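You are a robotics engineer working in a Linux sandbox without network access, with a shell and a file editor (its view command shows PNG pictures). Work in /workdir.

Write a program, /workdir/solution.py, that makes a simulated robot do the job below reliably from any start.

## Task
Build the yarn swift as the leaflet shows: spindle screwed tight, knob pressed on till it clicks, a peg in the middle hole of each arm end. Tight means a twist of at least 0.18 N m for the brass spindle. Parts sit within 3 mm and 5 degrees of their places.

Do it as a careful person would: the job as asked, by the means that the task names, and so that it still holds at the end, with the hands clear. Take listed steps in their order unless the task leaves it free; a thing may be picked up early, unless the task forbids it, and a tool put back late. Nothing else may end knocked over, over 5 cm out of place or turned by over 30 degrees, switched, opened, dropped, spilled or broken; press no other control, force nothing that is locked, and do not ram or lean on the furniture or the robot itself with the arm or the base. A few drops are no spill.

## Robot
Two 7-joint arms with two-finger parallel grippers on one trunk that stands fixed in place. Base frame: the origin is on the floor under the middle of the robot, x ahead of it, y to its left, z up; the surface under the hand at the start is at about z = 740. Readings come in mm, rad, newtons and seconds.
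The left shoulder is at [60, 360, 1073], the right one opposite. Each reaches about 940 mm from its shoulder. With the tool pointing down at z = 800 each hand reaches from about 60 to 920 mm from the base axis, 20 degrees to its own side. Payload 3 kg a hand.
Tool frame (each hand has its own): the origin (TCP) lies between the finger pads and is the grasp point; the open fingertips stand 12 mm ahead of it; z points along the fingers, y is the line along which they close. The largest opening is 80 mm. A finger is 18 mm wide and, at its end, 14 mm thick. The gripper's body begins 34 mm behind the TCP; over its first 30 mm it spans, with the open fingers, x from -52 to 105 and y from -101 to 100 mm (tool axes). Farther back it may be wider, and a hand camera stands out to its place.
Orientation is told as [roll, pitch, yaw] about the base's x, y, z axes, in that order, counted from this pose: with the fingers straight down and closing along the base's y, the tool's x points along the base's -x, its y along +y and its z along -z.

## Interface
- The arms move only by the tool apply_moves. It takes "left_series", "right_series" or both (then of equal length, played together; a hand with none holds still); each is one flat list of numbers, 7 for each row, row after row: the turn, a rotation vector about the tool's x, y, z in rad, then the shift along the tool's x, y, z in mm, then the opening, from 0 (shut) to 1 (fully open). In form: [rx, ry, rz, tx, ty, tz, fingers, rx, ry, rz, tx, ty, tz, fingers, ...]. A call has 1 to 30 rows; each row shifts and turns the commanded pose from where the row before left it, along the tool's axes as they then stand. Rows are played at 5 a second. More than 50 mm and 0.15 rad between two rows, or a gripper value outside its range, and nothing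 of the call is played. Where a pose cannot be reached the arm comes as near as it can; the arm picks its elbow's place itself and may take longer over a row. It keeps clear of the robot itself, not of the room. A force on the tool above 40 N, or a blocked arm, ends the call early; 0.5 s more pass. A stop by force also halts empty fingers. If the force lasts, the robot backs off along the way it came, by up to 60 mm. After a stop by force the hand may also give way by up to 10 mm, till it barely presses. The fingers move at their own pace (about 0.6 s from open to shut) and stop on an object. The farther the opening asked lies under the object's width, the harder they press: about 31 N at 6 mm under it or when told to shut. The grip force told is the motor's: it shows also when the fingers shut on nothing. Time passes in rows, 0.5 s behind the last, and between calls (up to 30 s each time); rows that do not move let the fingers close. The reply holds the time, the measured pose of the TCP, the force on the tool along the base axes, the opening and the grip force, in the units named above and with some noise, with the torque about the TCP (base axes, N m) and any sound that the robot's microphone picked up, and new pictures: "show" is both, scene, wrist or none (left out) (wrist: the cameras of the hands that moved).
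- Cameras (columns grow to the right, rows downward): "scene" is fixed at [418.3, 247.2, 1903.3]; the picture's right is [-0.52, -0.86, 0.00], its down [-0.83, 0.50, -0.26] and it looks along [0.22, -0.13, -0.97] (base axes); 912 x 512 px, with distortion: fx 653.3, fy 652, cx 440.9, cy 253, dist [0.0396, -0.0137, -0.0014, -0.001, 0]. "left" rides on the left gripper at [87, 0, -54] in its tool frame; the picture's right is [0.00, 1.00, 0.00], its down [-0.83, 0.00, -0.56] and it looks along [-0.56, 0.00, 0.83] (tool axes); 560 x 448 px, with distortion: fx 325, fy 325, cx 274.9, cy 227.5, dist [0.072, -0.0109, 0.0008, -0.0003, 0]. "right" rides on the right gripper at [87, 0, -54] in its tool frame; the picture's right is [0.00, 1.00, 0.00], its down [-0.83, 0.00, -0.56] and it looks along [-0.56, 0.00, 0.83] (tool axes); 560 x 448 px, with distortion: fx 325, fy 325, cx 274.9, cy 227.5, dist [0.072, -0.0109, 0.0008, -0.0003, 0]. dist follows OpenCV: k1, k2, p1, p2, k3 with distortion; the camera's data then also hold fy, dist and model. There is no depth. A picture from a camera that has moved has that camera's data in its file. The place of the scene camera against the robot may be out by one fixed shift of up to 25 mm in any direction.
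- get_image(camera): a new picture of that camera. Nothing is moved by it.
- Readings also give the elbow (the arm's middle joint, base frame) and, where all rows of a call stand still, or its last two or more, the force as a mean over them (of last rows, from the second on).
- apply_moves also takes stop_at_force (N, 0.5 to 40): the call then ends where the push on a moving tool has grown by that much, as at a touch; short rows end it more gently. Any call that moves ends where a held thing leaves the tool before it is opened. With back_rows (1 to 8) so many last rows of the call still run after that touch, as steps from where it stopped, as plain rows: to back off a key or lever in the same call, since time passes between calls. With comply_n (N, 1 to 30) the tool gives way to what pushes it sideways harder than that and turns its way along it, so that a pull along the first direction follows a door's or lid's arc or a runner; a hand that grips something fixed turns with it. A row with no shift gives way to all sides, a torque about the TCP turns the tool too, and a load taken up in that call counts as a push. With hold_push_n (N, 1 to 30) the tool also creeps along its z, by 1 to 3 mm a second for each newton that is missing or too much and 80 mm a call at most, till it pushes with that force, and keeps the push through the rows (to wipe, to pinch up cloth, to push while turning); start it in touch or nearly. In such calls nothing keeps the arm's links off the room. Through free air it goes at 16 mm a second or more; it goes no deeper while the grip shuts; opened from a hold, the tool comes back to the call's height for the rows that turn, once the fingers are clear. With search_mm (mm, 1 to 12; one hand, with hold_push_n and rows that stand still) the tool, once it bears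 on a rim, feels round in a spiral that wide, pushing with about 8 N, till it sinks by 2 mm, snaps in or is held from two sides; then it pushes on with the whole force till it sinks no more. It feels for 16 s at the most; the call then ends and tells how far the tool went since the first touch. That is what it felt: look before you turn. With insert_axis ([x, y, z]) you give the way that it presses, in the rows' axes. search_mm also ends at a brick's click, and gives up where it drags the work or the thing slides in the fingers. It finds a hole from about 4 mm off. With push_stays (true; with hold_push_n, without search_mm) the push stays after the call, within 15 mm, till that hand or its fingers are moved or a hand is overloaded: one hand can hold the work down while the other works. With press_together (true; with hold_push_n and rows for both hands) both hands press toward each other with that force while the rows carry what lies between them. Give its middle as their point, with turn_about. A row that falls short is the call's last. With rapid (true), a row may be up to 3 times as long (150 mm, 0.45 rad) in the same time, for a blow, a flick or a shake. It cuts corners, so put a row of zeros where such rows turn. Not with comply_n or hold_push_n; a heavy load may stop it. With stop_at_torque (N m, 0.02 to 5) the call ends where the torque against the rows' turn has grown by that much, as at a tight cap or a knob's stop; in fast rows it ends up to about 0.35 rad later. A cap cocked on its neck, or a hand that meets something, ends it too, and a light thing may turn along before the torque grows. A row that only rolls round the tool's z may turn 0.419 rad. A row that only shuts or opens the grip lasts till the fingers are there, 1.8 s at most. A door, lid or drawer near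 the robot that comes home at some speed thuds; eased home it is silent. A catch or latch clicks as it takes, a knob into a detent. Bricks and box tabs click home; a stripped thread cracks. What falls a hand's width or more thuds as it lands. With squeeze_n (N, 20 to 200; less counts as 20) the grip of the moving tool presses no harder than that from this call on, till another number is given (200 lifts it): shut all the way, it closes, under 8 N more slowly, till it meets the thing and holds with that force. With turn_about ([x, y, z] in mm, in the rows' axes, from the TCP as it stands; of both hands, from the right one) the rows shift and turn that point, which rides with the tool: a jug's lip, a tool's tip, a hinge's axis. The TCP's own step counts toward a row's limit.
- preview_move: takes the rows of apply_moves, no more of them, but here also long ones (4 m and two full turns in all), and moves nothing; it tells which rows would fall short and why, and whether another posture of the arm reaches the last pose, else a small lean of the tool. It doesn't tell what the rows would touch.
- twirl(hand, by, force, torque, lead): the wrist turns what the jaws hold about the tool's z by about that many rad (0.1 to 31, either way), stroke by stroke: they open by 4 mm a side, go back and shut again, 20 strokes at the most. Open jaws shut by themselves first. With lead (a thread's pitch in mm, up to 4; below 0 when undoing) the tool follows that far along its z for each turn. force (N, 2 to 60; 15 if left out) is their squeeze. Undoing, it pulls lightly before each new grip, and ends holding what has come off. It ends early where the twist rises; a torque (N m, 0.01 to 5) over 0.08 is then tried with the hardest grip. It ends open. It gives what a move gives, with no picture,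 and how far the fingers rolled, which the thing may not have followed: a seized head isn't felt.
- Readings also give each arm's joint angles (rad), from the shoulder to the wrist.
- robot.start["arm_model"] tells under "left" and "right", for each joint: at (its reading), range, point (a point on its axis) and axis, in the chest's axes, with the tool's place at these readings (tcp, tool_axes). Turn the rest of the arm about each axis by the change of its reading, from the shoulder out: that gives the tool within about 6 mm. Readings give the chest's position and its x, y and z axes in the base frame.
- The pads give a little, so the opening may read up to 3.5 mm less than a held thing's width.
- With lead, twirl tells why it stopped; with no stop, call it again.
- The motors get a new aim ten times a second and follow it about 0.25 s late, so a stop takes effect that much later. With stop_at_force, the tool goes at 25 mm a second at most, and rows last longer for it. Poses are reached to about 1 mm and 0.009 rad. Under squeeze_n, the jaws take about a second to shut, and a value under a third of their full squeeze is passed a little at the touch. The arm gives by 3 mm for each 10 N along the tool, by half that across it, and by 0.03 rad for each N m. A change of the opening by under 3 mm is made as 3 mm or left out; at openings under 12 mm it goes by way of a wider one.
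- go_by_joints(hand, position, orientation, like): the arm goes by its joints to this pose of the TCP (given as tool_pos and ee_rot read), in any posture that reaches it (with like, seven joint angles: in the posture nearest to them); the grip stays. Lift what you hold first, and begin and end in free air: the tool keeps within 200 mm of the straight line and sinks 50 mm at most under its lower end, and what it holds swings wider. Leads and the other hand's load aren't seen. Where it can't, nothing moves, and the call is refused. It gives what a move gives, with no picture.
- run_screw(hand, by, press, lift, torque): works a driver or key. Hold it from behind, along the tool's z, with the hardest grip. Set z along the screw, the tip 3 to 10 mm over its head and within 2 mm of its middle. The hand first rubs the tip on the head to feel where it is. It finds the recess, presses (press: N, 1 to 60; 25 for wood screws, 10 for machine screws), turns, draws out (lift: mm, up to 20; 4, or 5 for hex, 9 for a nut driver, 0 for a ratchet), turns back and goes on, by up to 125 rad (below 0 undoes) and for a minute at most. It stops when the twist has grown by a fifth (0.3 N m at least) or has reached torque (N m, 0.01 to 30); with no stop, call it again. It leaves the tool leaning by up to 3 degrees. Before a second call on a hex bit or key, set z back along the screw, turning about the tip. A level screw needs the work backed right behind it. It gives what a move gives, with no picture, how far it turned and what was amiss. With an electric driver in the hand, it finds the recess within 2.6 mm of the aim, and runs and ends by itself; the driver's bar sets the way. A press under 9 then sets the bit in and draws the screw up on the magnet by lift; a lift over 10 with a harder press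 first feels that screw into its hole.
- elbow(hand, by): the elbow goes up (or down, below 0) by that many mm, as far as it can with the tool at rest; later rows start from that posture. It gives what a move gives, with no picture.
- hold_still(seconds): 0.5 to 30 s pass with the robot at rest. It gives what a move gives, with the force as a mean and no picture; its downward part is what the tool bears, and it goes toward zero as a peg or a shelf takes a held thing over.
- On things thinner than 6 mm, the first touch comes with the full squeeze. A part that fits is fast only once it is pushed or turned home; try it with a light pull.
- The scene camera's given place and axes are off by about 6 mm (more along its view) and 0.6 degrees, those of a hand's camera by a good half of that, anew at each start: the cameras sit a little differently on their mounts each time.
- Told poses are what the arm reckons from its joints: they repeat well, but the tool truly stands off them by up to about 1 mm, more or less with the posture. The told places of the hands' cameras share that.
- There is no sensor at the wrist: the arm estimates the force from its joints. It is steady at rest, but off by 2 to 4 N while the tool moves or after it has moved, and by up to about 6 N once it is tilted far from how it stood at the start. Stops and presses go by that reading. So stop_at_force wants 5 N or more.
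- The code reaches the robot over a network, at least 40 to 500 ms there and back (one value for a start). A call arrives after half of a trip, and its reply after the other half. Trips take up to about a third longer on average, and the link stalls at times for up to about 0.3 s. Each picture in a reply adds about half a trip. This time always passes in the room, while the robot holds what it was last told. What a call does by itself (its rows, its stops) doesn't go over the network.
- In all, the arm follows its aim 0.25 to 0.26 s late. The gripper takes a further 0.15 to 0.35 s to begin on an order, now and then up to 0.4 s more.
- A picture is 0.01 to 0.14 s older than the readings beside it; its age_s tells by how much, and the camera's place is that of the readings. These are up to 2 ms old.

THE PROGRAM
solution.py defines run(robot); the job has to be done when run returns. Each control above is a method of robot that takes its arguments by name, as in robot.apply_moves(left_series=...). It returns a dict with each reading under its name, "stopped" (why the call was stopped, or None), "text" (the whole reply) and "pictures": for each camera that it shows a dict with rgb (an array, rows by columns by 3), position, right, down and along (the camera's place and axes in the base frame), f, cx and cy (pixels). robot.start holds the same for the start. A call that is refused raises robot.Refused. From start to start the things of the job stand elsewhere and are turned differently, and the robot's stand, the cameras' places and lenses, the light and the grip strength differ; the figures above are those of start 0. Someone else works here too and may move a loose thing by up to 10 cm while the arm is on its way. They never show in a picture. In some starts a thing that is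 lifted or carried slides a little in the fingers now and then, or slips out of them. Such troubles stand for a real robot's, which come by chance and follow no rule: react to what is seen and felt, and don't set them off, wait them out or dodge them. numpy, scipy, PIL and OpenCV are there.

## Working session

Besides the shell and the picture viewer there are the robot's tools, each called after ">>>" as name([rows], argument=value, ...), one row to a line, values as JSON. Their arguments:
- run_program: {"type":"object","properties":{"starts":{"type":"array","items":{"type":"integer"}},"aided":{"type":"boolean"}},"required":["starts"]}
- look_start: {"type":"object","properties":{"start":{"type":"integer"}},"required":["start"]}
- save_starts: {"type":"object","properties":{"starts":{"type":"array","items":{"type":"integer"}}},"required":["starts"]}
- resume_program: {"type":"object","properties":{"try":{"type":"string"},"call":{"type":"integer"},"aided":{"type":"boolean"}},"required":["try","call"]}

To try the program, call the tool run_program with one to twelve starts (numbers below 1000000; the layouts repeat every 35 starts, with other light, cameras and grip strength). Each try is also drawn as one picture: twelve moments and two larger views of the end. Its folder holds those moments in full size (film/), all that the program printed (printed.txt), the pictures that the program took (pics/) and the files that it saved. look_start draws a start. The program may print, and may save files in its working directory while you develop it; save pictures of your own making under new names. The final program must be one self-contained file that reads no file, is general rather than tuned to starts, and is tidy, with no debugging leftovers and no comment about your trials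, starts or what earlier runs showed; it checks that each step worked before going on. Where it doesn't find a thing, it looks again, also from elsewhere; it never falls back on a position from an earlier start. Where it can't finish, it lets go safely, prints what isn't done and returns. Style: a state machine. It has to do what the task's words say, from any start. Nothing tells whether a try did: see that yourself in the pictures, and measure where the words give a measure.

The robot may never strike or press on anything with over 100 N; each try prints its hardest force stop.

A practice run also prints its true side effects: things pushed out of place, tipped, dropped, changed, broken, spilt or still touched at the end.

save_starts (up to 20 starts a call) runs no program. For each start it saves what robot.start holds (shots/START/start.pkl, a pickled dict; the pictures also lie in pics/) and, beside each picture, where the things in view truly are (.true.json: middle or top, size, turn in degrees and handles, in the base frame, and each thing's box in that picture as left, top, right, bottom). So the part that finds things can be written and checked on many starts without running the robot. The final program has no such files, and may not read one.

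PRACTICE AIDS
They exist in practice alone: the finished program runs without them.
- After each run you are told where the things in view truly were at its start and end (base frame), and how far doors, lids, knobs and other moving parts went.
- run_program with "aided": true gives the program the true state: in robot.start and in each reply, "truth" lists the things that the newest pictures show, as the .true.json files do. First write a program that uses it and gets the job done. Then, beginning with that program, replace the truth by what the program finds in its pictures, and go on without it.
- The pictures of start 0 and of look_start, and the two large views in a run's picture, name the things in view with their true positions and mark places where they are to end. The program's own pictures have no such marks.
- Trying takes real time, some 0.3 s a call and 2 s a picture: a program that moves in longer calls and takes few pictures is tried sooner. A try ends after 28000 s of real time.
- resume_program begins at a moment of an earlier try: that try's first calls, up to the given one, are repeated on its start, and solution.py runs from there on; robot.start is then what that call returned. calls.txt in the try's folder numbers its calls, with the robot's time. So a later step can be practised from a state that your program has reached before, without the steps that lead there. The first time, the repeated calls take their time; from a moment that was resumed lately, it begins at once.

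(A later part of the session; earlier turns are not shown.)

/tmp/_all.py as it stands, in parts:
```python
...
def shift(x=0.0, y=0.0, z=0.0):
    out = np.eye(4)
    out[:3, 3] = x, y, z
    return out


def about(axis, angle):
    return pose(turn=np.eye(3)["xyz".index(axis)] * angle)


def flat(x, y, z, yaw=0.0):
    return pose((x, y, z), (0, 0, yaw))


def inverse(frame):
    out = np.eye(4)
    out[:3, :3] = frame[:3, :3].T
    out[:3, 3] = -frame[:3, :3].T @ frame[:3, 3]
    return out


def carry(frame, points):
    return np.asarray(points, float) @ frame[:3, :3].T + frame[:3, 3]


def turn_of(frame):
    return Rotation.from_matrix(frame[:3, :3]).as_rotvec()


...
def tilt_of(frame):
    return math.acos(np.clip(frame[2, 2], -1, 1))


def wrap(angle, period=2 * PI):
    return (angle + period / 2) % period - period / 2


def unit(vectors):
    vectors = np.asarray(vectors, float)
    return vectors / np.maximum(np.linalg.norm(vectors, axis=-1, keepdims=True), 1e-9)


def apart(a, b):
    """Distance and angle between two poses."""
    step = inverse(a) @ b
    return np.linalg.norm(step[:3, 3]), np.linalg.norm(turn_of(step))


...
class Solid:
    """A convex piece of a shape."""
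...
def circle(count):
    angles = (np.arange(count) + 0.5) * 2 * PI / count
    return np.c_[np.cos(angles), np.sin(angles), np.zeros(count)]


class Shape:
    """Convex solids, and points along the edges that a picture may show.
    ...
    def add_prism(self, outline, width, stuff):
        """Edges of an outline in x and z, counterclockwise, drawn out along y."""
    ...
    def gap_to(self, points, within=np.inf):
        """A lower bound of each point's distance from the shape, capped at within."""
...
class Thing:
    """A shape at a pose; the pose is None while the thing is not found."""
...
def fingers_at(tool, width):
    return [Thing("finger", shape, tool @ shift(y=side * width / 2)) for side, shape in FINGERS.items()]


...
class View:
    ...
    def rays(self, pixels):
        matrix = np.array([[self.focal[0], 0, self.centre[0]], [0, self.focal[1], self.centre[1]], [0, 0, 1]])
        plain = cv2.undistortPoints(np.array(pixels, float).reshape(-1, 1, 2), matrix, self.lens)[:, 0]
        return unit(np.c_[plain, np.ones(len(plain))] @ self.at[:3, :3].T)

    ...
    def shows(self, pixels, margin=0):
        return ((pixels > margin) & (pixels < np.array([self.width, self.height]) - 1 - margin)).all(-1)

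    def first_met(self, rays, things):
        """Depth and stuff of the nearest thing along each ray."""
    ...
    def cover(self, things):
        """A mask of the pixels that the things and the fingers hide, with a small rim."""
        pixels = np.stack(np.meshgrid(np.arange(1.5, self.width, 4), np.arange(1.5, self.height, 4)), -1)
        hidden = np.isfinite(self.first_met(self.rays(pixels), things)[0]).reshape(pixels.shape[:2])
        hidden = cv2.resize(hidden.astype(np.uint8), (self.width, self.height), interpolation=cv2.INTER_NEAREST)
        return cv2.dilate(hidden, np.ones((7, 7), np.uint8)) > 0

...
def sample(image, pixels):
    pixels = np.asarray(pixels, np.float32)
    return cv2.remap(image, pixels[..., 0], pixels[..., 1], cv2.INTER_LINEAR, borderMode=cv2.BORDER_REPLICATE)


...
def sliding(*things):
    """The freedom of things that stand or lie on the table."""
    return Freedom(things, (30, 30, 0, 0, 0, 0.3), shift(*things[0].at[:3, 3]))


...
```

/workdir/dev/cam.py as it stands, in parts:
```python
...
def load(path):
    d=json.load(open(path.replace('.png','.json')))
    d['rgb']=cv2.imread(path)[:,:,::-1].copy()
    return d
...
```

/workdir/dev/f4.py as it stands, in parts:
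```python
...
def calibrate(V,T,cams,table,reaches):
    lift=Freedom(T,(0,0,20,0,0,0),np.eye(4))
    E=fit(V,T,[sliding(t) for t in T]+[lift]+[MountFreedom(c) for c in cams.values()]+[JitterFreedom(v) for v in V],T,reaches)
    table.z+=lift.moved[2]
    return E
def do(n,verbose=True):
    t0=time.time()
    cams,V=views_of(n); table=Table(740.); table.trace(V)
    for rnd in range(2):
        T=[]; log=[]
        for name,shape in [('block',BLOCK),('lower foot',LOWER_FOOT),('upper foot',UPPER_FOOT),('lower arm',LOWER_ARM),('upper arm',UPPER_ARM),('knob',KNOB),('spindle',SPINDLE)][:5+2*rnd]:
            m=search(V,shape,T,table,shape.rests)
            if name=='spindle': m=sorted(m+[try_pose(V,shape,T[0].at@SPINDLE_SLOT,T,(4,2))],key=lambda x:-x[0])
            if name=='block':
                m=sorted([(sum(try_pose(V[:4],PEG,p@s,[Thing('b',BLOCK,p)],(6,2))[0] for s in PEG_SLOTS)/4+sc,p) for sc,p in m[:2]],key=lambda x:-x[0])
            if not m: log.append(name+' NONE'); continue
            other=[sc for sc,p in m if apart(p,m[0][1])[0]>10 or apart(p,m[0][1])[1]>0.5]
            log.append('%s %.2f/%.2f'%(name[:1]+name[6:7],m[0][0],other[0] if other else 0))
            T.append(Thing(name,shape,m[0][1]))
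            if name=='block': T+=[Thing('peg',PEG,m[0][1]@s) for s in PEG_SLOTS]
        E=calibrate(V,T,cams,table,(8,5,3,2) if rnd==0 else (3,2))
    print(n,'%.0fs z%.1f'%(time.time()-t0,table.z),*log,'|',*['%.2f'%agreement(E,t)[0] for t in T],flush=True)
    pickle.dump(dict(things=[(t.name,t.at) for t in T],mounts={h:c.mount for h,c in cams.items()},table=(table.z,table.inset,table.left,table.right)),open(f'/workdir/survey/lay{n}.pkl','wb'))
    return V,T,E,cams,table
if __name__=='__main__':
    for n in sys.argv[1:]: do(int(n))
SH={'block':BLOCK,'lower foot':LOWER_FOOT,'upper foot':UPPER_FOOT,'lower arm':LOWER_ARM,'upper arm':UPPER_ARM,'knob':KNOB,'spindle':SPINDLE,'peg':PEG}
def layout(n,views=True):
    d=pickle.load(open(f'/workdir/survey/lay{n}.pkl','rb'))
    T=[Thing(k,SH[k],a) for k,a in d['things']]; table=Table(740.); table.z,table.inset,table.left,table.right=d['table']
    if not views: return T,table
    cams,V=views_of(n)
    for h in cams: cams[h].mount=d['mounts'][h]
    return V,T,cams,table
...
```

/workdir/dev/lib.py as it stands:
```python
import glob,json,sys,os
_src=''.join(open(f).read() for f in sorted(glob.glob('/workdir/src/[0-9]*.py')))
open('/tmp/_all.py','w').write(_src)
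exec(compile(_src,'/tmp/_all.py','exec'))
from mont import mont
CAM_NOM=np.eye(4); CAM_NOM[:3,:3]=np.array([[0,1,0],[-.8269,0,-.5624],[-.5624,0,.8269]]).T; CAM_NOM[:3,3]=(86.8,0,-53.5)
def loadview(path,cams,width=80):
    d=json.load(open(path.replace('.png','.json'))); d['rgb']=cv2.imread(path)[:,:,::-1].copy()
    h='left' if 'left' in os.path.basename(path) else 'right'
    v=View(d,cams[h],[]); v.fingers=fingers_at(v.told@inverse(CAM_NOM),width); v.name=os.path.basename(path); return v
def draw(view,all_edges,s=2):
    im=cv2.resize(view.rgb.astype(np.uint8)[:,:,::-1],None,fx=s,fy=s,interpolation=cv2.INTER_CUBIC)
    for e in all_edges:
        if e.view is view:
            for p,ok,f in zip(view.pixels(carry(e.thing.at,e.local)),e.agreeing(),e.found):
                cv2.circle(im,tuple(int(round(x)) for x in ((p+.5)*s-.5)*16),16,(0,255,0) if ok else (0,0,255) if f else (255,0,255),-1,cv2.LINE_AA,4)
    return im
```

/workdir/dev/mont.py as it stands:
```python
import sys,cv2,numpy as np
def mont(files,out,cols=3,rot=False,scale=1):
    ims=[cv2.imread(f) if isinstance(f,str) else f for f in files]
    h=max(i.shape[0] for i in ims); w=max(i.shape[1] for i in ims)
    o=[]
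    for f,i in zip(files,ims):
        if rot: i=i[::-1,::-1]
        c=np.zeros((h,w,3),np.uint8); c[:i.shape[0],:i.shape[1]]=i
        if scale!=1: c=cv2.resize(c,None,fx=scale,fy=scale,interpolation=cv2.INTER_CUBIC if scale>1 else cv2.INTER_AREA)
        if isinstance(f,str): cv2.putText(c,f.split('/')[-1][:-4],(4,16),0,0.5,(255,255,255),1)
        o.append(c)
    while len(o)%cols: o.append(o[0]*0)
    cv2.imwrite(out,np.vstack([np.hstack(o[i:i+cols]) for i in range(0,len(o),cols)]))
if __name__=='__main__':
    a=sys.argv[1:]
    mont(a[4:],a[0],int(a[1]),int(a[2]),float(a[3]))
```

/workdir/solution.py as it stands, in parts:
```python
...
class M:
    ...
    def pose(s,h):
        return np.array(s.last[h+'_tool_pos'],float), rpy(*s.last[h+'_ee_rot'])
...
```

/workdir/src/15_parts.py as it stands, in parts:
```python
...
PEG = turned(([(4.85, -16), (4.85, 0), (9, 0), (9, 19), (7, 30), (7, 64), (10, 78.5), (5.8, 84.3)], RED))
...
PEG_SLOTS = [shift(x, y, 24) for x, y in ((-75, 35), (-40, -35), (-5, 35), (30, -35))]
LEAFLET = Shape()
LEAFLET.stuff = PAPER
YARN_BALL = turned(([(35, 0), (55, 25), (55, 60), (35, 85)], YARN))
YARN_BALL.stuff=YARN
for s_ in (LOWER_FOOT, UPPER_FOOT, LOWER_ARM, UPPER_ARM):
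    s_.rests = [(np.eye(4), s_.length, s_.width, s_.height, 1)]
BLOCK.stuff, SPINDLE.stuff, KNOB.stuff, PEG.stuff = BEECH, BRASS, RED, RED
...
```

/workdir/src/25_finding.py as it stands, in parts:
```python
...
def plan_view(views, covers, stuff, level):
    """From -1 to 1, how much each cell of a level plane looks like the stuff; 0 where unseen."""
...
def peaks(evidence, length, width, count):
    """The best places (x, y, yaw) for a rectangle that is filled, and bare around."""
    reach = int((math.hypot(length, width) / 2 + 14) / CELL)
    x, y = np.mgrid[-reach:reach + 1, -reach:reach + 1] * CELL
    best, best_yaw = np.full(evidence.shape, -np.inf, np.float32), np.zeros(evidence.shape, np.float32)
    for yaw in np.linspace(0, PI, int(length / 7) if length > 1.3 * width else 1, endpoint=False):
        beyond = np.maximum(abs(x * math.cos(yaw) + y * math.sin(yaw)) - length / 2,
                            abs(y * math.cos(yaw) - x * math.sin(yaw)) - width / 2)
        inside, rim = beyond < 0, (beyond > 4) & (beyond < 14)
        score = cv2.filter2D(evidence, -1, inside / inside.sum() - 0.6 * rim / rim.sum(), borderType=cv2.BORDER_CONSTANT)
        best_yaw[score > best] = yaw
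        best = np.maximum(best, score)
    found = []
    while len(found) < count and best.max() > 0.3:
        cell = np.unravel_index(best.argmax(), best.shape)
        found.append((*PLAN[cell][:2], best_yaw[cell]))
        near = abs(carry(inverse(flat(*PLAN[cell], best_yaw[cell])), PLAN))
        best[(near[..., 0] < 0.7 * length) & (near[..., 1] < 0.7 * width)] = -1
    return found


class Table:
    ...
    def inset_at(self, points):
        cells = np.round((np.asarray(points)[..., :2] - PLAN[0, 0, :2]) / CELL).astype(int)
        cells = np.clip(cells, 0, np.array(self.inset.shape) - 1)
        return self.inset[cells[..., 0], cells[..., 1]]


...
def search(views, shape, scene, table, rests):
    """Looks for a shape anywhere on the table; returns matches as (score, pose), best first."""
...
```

View /tmp/a.png

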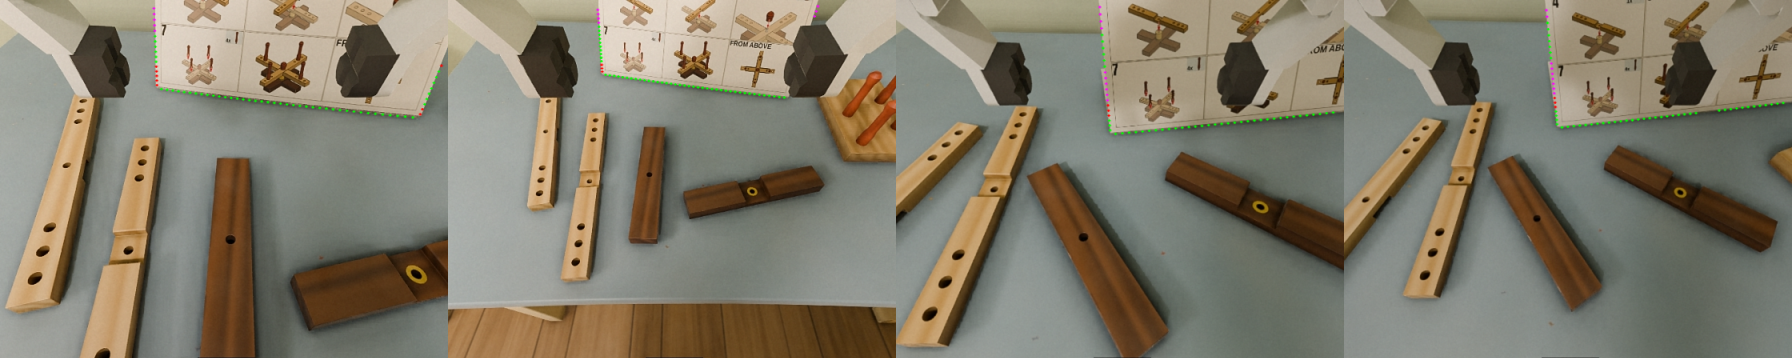

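```bash
cd /workdir; python3 - <<'E'
s=open('src/15_parts.py').read()
s=s.replace('''LEAFLET = Shape()
LEAFLET.stuff = PAPER
''','''LEAFLET = Shape()
LEAFLET.add_prism([(0, 0), (200, 0), (140, 300)], 420, PAPER)
LEAFLET.edges = LEAFLET.edges[abs(LEAFLET.edges[:, 0] - LEAFLET.edges[:, 2] * 140 / 300) < 1]
LEAFLET.solids = [Solid([(x, y, z) for x, z in ((0, 0), (200, 0), (140, 300)) for y in (-210, 210)], PAPER)]
LEAFLET.stuff = PAPER
''')
open('src/15_parts.py','w').write(s)
s=open('src/25_finding.py').read()
s+='''

def pin_contrast(views, at, scene):
    """How clearly a rod shows where the outer half of the spindle's long pin would be."""
    contrasts = []
    for view in views:
        line = carry(at, np.outer(np.arange(50, 61, 1.0), UP))
        across = unit(np.cross(at[:3, 2], line[0] - view.at[:3, 3]))
        offsets = np.arange(-7, 7.1, 0.5)
        points = line[:, None] + offsets[:, None] * across
        pixels = view.pixels(points)
        distance = np.linalg.norm(line[0] - view.at[:3, 3])
        if view.shows(pixels, 2).all() and (view.first_met(view.rays(pixels[::5, ::4]), scene)[0] > distance).all():
            profile = np.median(sample(view.tint, pixels), axis=0)
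            ends = profile[:4].mean(0), profile[-4:].mean(0)
            beyond = np.maximum(profile - np.maximum(*ends), np.minimum(*ends) - profile).clip(0)
            contrasts.append(np.linalg.norm(beyond[abs(offsets) < 3.5] * (3, 3, 1), axis=1).mean())
    return np.mean(contrasts) if contrasts else None
'''
open('src/25_finding.py','w').write(s)
s=open('dev/f4.py').read()
s=s.replace('''        T=[]; log=[]
''','''        T=[]; log=[]; O=[]
        if rnd:
            ev=plan_view(V,[v.cover(T0) for v in V],PAPER,table.z)
            x,y,yaw=peaks(np.where(table.inset>0,ev,-0.5),420,30,1)[0]
            lf=Thing('leaflet',LEAFLET,flat(x,y,table.z,wrap(yaw-PI/2,PI))@shift(-15)); fit(V,[lf],[sliding(lf)],T0+[lf],(8,4,2)); O=[lf]
            ev=plan_view(V,[v.cover(T0+O) for v in V],YARN,table.z+45)
            for x,y,_ in peaks(ev,100,100,1): O.append(Thing('yarn',YARN_BALL,flat(x,y,table.z)))
''').replace('m=search(V,shape,T,table','m=search(V,shape,T+O,table').replace('''        E=calibrate(V,T,cams,table,(8,5,3,2) if rnd==0 else (3,2))
''','''        E=calibrate(V,T,cams,table,(8,5,3,2) if rnd==0 else (3,2)); T0=T
    sp=T[-1]; FL=shift(z=32)@about('x',PI)
    if tilt_of(sp.at)>1:
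        c=[pin_contrast(V,a,T[:-1]+O) for a in (sp.at,sp.at@FL)]; log.append(str(np.round([x or -1 for x in c],2)))
        if (c[0] if c[0] is not None else 0.1)<(c[1] if c[1] is not None else 0.1): sp.at=sp.at@FL
    log.append(str(len(O)))
''').replace("for t in T],mounts","for t in O+T],mounts").replace("'peg':PEG}","'peg':PEG,'leaflet':LEAFLET,'yarn':YARN_BALL}")
s=s.replace("if __name__=='__main__':\n    for n in sys.argv[1:]: do(int(n))\n","")+"if __name__=='__main__':\n    for n in sys.argv[1:]: do(int(n))\n"
open('dev/f4.py','w').write(s)
E
export OMP_NUM_THREADS=1 OPENBLAS_NUM_THREADS=1; python3 dev/f4.py $(seq 0 17) >/tmp/o1 2>&1 & python3 dev/f4.py $(seq 18 34) > /tmp/o2 2>&1; wait; cat /tmp/o1 /tmp/o2 | cut -d'|' -f1 | awk '{print $1,$16,$17,$18,$19,$20,$21}' | column -c 160
cat > dev/plot.py <<'E'
from f4 import *
COL={BEECH:(120,190,230),WALNUT:(30,60,110),RED:(30,30,220),BRASS:(0,220,255),STEEL:(255,255,255),PAPER:(230,230,230),YARN:(160,160,0),RUBBER:(0,0,0),PLASTIC:(255,0,255)}
def plot(T,table,s=0.3,box=(380,1120,-760,700),wire=()):
    x0,x1,y0,y1=box; P=lambda p:np.c_[(y1-p[:,1])*s,(x1-p[:,0])*s]
    X,Y=np.meshgrid(np.arange(x1,x0,-1/s),np.arange(y1,y0,-1/s),indexing='ij')
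    im=np.where(table.inset_at(np.dstack([X,Y]))[...,None]>0,np.uint8([130,115,100]),np.uint8([40,40,40])).copy()
    for sy in (360,-360):
        for r in (785,880): cv2.circle(im,tuple(P(np.array([[60,sy]]))[0].astype(int)),int(r*s),(90,90,90),1)
    for t in sorted(T,key=lambda t:t.at[2,3]):
        for so in t.shape.solids: cv2.fillConvexPoly(im,cv2.convexHull((P(carry(t.at,so.corners))*16).astype(np.int32)),COL[so.stuff],cv2.LINE_AA,4)
    for t in wire:
        for so in t.shape.solids: cv2.polylines(im,[cv2.convexHull((P(carry(t.at,so.corners))*16).astype(np.int32))],True,(0,255,0),1,cv2.LINE_AA,4)
    return im
if __name__=='__main__':
    ims=[]
    for n in range(35):
        T,table=layout(n,False); c=T[-1].at[:3,3]
        im=plot(T,table,0.85,(c[0]-190,c[0]+120,c[1]-155,c[1]+155)); cv2.putText(im,'%d d%.0f'%(n,math.hypot(c[0]-60,c[1]+360)),(3,18),0,0.6,(255,255,255),2); ims.append(im[:260,:260])
    mont(ims,'/tmp/a.png',7,0)
E
python3 dev/plot.py
```

```text
bash: column: command not found
```

View /tmp/a.png

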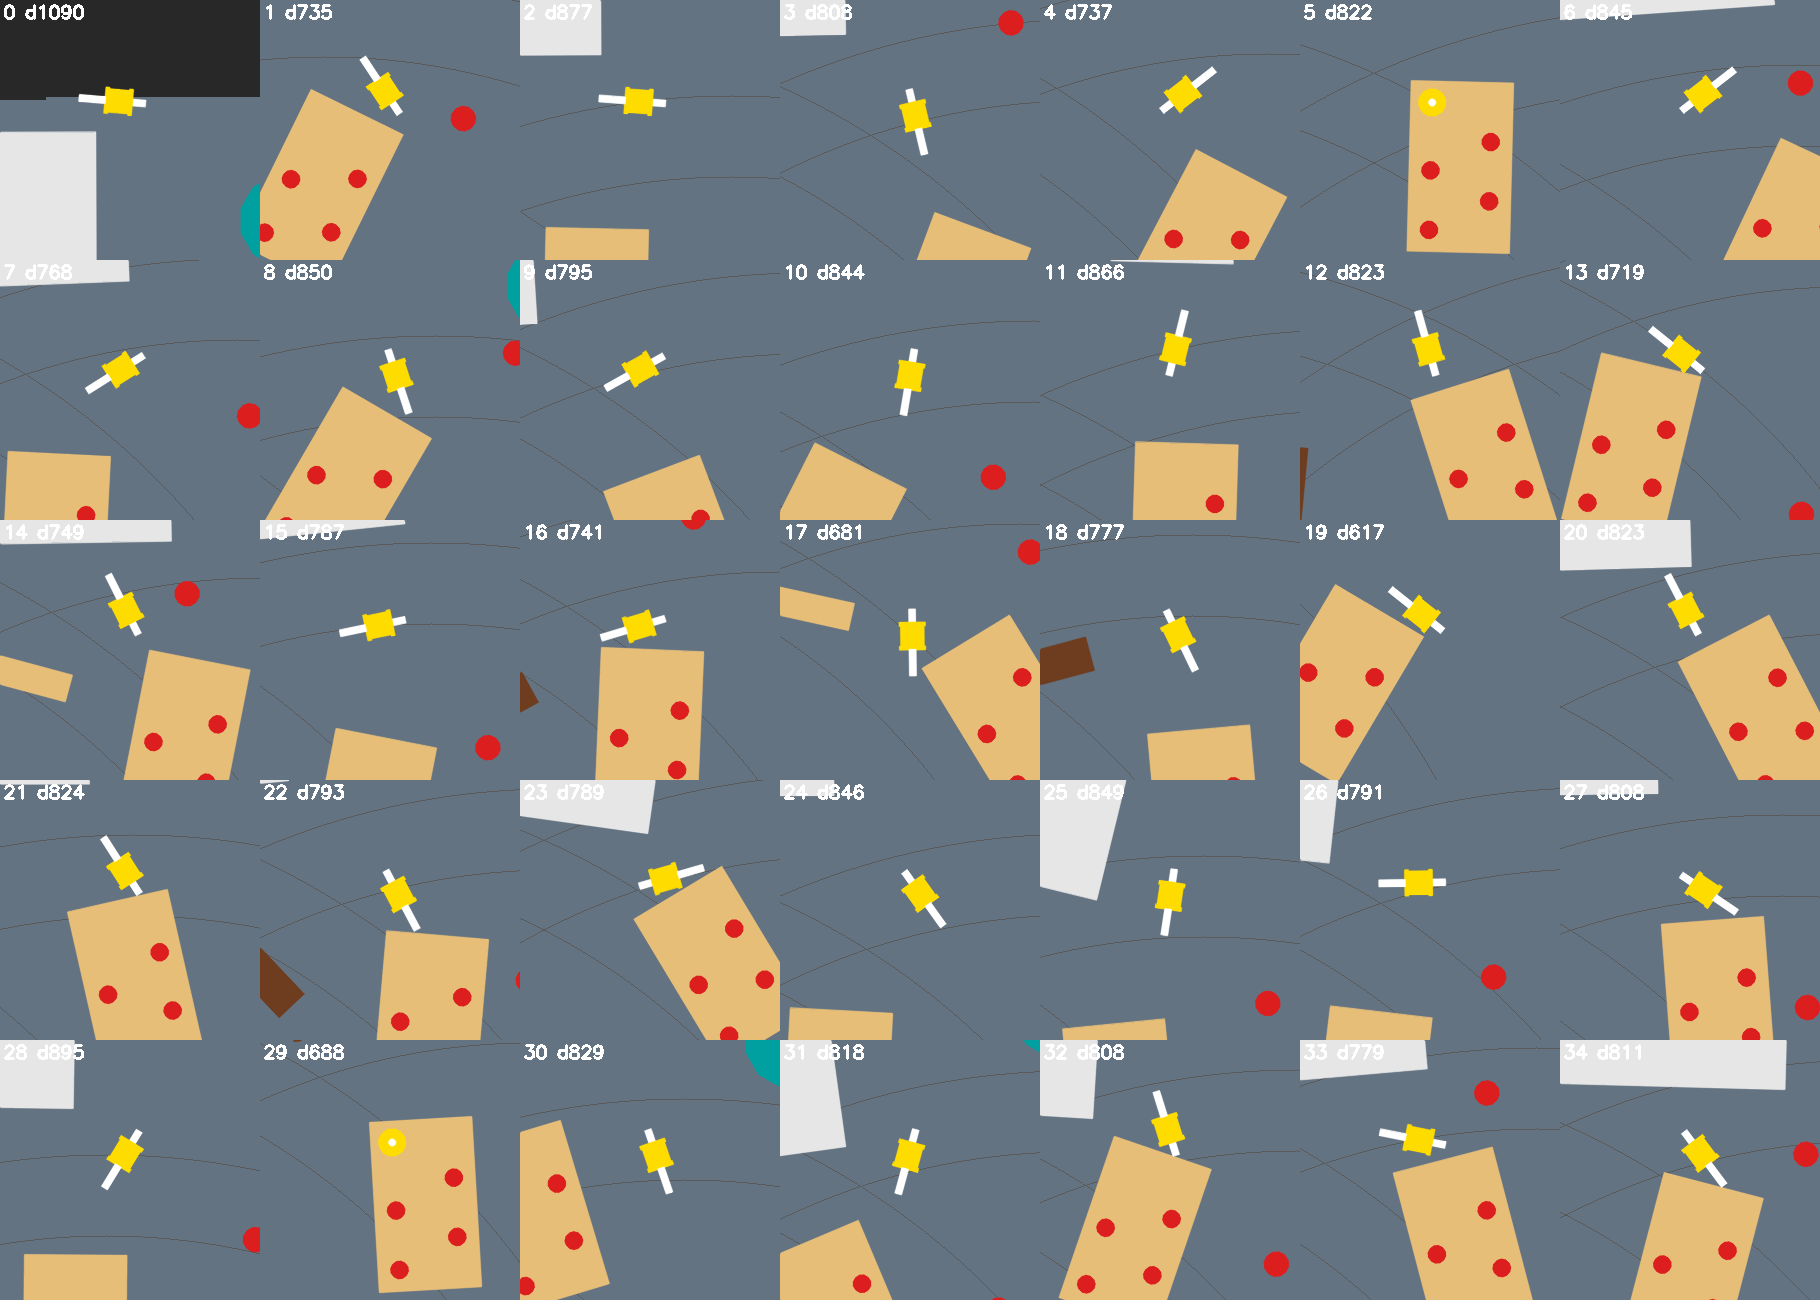

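```bash
cd /workdir; cat /tmp/o1 /tmp/o2 | cut -d'|' -f1 | awk '{printf "%s %s %s %s %s; ",$1,$17,$18,$19,$20}'; echo; cat > dev/f10.py <<'E'
from f4 import *
for n in range(35):
    T,table=layout(n,False); d={t.name:t for t in T}
    D=lambda k:int(min(math.hypot(d[k].at[0,3]-60,d[k].at[1,3]-s) for s in (360,-360)))
    print(n,'k',D('knob'),'y',d['yarn'].at[:2,3].round().astype(int) if 'yarn' in d else None,'R%d'%table.right,end=' | ' if n%3<2 else '\n')
E
python3 dev/f10.py; grep -l preview_move runs/*/solution.py; grep -i -m3 -A3 "preview\|fall" runs/00[456]_start0/printed.txt | cut -c1-400 | head -20
```

```text
0 0.36/0.24 [ 0.01 -1.; 1 0.70/0.67 [0.48 0. ]; 2 0.44/0.40 [0.19 0.05] 2; 3 0.71/0.66 [0.54 0.2 ]; 4 0.78/0.65 [0.38 0.02] 1; 5 0.74/0.17 2  ; 6 0.76/0.64 [0.26 0.01] 2; 7 0.71/0.62 [0.58 0.06] 2; 8 0.63/0.45 [0.05 0.82] 2; 9 0.67/0.60 [0.13 0.58] 2; 10 0.64/0.59 [0.47 0.06] 2; 11 0.77/0.54 [0.33 0.03] 2; 12 0.77/0.66 [0.5 0.01] 2; 13 0.60/0.33 [0. 0.61] 2; 14 0.57/0.50 [0.02 0.38] 2; 15 0.68/0.58 [0.37 0.02] 2; 16 0.66/0.59 [0.55 0.05] 2; 17 0.76/0.62 [0.58 0.02] 2; 18 0.53/0.35 [0.08 0.46] 2; 19 0.61/0.52 [0.66 0.01] 2; 20 0.71/0.71 [0.15 0. ]; 21 0.75/0.71 [ 0.42 -1.; 22 0.64/0.60 [0.98 0.15] 2; 23 0.53/0.48 [0.01 0.59] 2; 24 0.76/0.69 [0.43 0.03] 2; 25 0.70/0.66 [0.59 0.58] 2; 26 0.45/0.41 [0.38 0.04] 2; 27 0.78/0.66 [-1. 0.01] 2; 28 0.67/0.64 [0.06 0.63] 2; 29 0.71/0.59 2  ; 30 0.68/0.68 [0.53 0.1 ]; 31 0.38/0.33 [0.03 0.52] 2; 32 0.72/0.57 [-1. 0.53] 1; 33 0.66/0.59 [0.38 0. ]; 34 0.76/0.66 [-1. 0.02] 2; 
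0 k 604 y [1002 -399] R-555 | 1 k 730 y None R-702 | 2 k 750 y [1053 -474] R-639
3 k 880 y [ 999 -393] R-543 | 4 k 725 y None R-648 | 5 k 683 y [1002 -390] R-549
6 k 858 y [1104 -498] R-648 | 7 k 695 y [ 999 -444] R-600 | 8 k 864 y [ 999 -498] R-657
9 k 747 y [ 999 -390] R-549 | 10 k 698 y [1074 -402] R-549 | 11 k 787 y [1125 -399] R-543
12 k 507 y [ 999 -387] R-552 | 13 k 520 y [1008 -348] R-501 | 14 k 771 y [ 999 -450] R-606
15 k 641 y [1026 -489] R-654 | 16 k 855 y [1011 -387] R-546 | 17 k 751 y [1005 -501] R-654
18 k 569 y [1005 -546] R-696 | 19 k 820 y [1005 -498] R-651 | 20 k 629 y [1002 -501] R-651
21 k 713 y None R-699 | 22 k 655 y [1071 -402] R-549 | 23 k 646 y [1002 -435] R-603
24 k 609 y [1077 -402] R-552 | 25 k 710 y [1071 -543] R-696 | 26 k 667 y [1008 -348] R-495
27 k 654 y [1059 -498] R-648 | 28 k 799 y [ 672 -315] R-693 | 29 k 789 y [1059 -498] R-651
30 k 711 y [1008 -486] R-645 | 31 k 605 y [1011 -345] R-501 | 32 k 651 y None R-600
33 k 829 y [1125 -450] R-600 | 34 k 772 y [ 654 -144] R-603 | 
```

```bash
cd /workdir; python3 - <<'E'
s=open('src/25_finding.py').read()
s=s.replace('''        score = cv2.filter2D(evidence, -1, inside / inside.sum() - 0.6 * rim / rim.sum(), borderType=cv2.BORDER_CONSTANT)
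''','''        filled, ringed = (cv2.filter2D(evidence, -1, mask / mask.sum(), borderType=cv2.BORDER_CONSTANT)
                          for mask in (inside, rim))
        score = np.minimum(filled - 0.6 * ringed, 4 * filled)
''')
open('src/25_finding.py','w').write(s)
E
cat > src/30_reach.py <<'E'

# ---------------------------------------------------------------- reach and clearance

UPPER_ARM_LENGTH, FOREARM_LENGTH, FOREARM_KINK = 326.6, 392.8, 0.212
WRIST_BEHIND, WRIST_ASIDE = 207.0, 88.0


class Posture:
    """How an arm with its elbow up stands for each of a stack of tool poses."""

    def __init__(self, arm, tools):
        tools = np.asarray(tools).reshape(-1, 4, 4)
        fingers = tools[:, :3, 2]
        flange = tools[:, :3, 3] - WRIST_BEHIND * fingers
        self.wrist = flange
        for _ in range(3):
            line = self.wrist - arm.shoulder
            self.stretch = np.linalg.norm(line, axis=1)
            opposite = (FOREARM_LENGTH ** 2 + self.stretch ** 2 - UPPER_ARM_LENGTH ** 2) / (2 * FOREARM_LENGTH * self.stretch)
            dip = (np.arccos(np.clip(opposite, -1, 1)) + FOREARM_KINK - np.arcsin(line[:, 2] / self.stretch))[:, None]
            outward = unit(line * (1, 1, 0))
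            self.forearm = np.cos(dip) * outward - np.sin(dip) * UP
            aside = unit((self.forearm * fingers).sum(1, keepdims=True) * fingers - self.forearm)
            self.wrist = flange + WRIST_ASIDE * aside
        self.bend = (fingers * (-np.sin(dip) * outward - np.cos(dip) * UP)).sum(1)
        roll = -np.arctan2((aside * tools[:, :3, 1]).sum(1), (aside * tools[:, :3, 0]).sum(1))
        middle = arm.roll_range.mean()
        self.roll = middle + wrap(roll - middle)
        self.roll_left = np.ptp(arm.roll_range) / 2 - abs(self.roll - middle)

    def possible(self):
        return (self.stretch < 716) & (self.stretch > 250) & (self.bend > 0.12) & (self.roll_left > 0.2)

    def strain(self):
        return (np.clip(self.stretch - 685, 0, None) / 20 + np.clip(0.7 - self.roll_left, 0, None) * 3
                + np.clip(0.35 - self.bend, 0, None) * 5)


GRIPPER = Shape()
GRIPPER.solids = [box((-25, 25), (-104, 104), (-103, -31), PLASTIC),
                  box((-55, -20), (-19, 19), (-79, -41), PLASTIC),
                  box((20, 116), (-19, 19), (-84, -44), PLASTIC),
                  Solid(np.r_[52 * circle(12) - 100 * UP, 52 * circle(12) - 295 * UP], PLASTIC)]


class Obstacles:
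    """Points on everything that a hand, and what it holds, has to keep clear of."""

    def __init__(self, things, table):
        self.points = np.vstack([carry(thing.at, thing.shape.skin) for thing in things])
        self.table = table

    def clearance(self, things, within=12.0, floating=()):
        """The least gap from the things to the obstacles, the walls and the table."""
        least = within
        for thing in things:
            corners = carry(thing.at, thing.shape.corners)
            low, high = corners.min(0), corners.max(0)
            least = min(least, low[1] - self.table.right + 5, self.table.left - high[1] + 5)
            if thing not in floating:
                least = min(least, low[2] - self.table.z)
            near = self.points[((self.points > low - within) & (self.points < high + within)).all(1)]
            if len(near) and least > -2:
                least = min(least, thing.shape.gap_to(carry(inverse(thing.at), near), within).min())
        return least

    def clear_of_arm(self, arm, tool):
        """Whether the wrist and the forearm keep well away."""
        posture = Posture(arm, tool)
        middles = posture.wrist - np.outer((0, 70, 140), posture.forearm)
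        tall = self.points[self.points[:, 2] > middles[:, 2].min() - 85]
        return (middles[0, 2] > self.table.z + 85 and middles[:, 1].min() > self.table.right + 65
                and middles[:, 1].max() < self.table.left - 65
                and not (np.linalg.norm(tall[:, None] - middles, axis=2) < 85).any())


def gripper_at(tool, opening):
    return [Thing("gripper", GRIPPER, tool), *fingers_at(tool, opening)]
E
cat > dev/pv.py <<'E'
class A: pass
def run(robot):
    rng=np.random.default_rng(1)
    st=robot.start; out=[]
    for h in HANDS:
        a=A(); m=st['arm_model'][h]; a.shoulder=np.array(m['point'][0])+st['chest position']; a.roll_range=np.array(m['range'][6])
        cur=pose(st[h+'_tool_pos']); cur[:3,:3]=Rotation.from_euler('xyz',st[h+'_ee_rot']).as_matrix(); cur=cur@DOWN
        p=Posture(a,cur); print(p.roll,st[h+'_joint angles'],p.bend,p.stretch)
        k=0
        while k<60:
            az=rng.uniform(-0.1,0.8)*(1 if h=='right' else -1); d=rng.uniform(450,890)
            la=rng.uniform(-PI,PI); ln=rng.uniform(0,1.1)
            T=shift(60+d*math.cos(az),a.shoulder[1]+d*math.sin(az),rng.uniform(755,850))@pose(turn=ln*np.array([math.cos(la),math.sin(la),0]))@about('z',rng.uniform(-PI,PI))@DOWN
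            p=Posture(a,T)
            if not(p.stretch[0]<722 and p.bend[0]>0 and p.roll_left[0]>0): continue
            if p.strain()[0]<0.8 and rng.random()<0.8: continue
            k+=1
            r0=Posture(a,cur).roll[0]; rows=[]; prev=cur
            for t in np.linspace(0,1,21)[1:]:
                ax=np.cross(cur[:3,2],T[:3,2]); ang=math.acos(np.clip(cur[:3,2]@T[:3,2],-1,1))
                F=pose(turn=unit(ax)*ang*t)@cur; F[:3,3]=cur[:3,3]+(T[:3,3]-cur[:3,3])*t
                F=F@about('z',r0+(p.roll[0]-r0)*t-Posture(a,F).roll[0])
                s=inverse(prev)@F; rows+=[*turn_of(s),*s[:3,3],1]; prev=F
            r=robot.preview_move(**{h+'_series':[float(x) for x in rows]})
            out.append((h,apart(prev,T),p.stretch[0],p.bend[0],p.roll_left[0],ln,r['text'],[k for k in r]))
    import pickle; pickle.dump(out,open('pv.pkl','wb'))
E
cat src/[0-9]*.py dev/pv.py > solution.py
```

```text
(no output)
```

>>> run_program(starts=[37])

```text
start 37: the program ran to its end; ended at 25 s after 120 calls; force stops 0; side effects: none; picture: runs/010_start37/film.png
truly, at the start (base frame, mm): 
truly, at the end (base frame, mm): 
[-0.29912511] [0.159, -0.22, 0.136, 2.346, 0.035, 1.014, 0.272] [0.84837053] [427.76971152]
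[0.23583284] [0.134, 0.129, 0.105, 2.082, -0.017, 0.932, 0.248] [0.80242151] [499.55630125]
```

```bash
cd /workdir; python3 - <<'E'
import pickle,glob,numpy as np
o=pickle.load(open(glob.glob('runs/010_start37/**/pv.pkl',recursive=True)[0],'rb'))
print(o[60][6][:600],o[60][7])
from collections import Counter
print(Counter(x[6][:40] for x in o[60:]))
ok=Counter(x[6][:40] for x in o[60:]).most_common(1)[0][0]
for x in o[60:]:
    if x[6][:40]!=ok: print(np.round(x[1],3),np.round(x[2:6],2),x[6][:300].replace('\n',' '))
print(np.round(sorted([x[2] for x in o[60:] if x[6][:40]==ok])[-8:],1),np.round(sorted([x[3] for x in o[60:] if x[6][:40]==ok])[:12],2),np.round(sorted([x[4] for x in o[60:] if x[6][:40]==ok])[:8],2))
s=pickle.load(open('shots/0/start.pkl','rb'))['arm_model']['left']; print(s['axis'][6],s['range'][6])
E
python3 dev/mont.py /tmp/a.png 2 1 1 runs/010_start37/pics/000_right.png survey/2/000_right.png
```

```text
every row is in reach ['stopped', 'text', 'every row is in reach', 'pictures']
Counter({'every row is in reach': 57, 'right hand would fall short: row 14, 15,': 2, 'right hand would fall short: row 19, 20 ': 1})
[0. 0.] [658.98   0.93   1.53   0.67] right hand would fall short: row 14, 15, 16, 17, 18, 19, 20 (row 14: the arm would meet the other arm; short by 17.0 mm and 0.035 rad; no clear posture reaches the last pose from here; it does with the tool turned by [-0.07, -0.192, 0.157] rad about the base axes)
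[0. 0.] [6.5325e+02 8.6000e-01 2.8000e+00 5.4000e-01] right hand would fall short: row 14, 15, 16, 17, 18, 19, 20 (row 14: the arm would meet the other arm; short by 16.0 mm and 0.07 rad; no clear posture reaches the last pose from here; it does with the tool turned by [0.052, -0.209, 0.14] rad about the base axes)
[0. 0.] [7.1533e+02 9.7000e-01 1.0000e+00 1.5000e-01] right hand would fall short: row 19, 20 (row 19: the arm would meet the other arm; short by 6.0 mm and 0.035 rad; no clear posture reaches the last pose from here; it does with the tool turned by [0.227, -0.14, -0.035] rad about the base axes)
[705.4 706.1 706.6 711.7 712.9 715.9 717.5 721.3] [0.01 0.03 0.03 0.05 0.07 0.09 0.09 0.1  0.11 0.11 0.12 0.13] [0.06 0.06 0.08 0.09 0.1  0.11 0.11 0.12]
[0.0004, 0.0, 1.0] [-3.64774, 2.07694]
```

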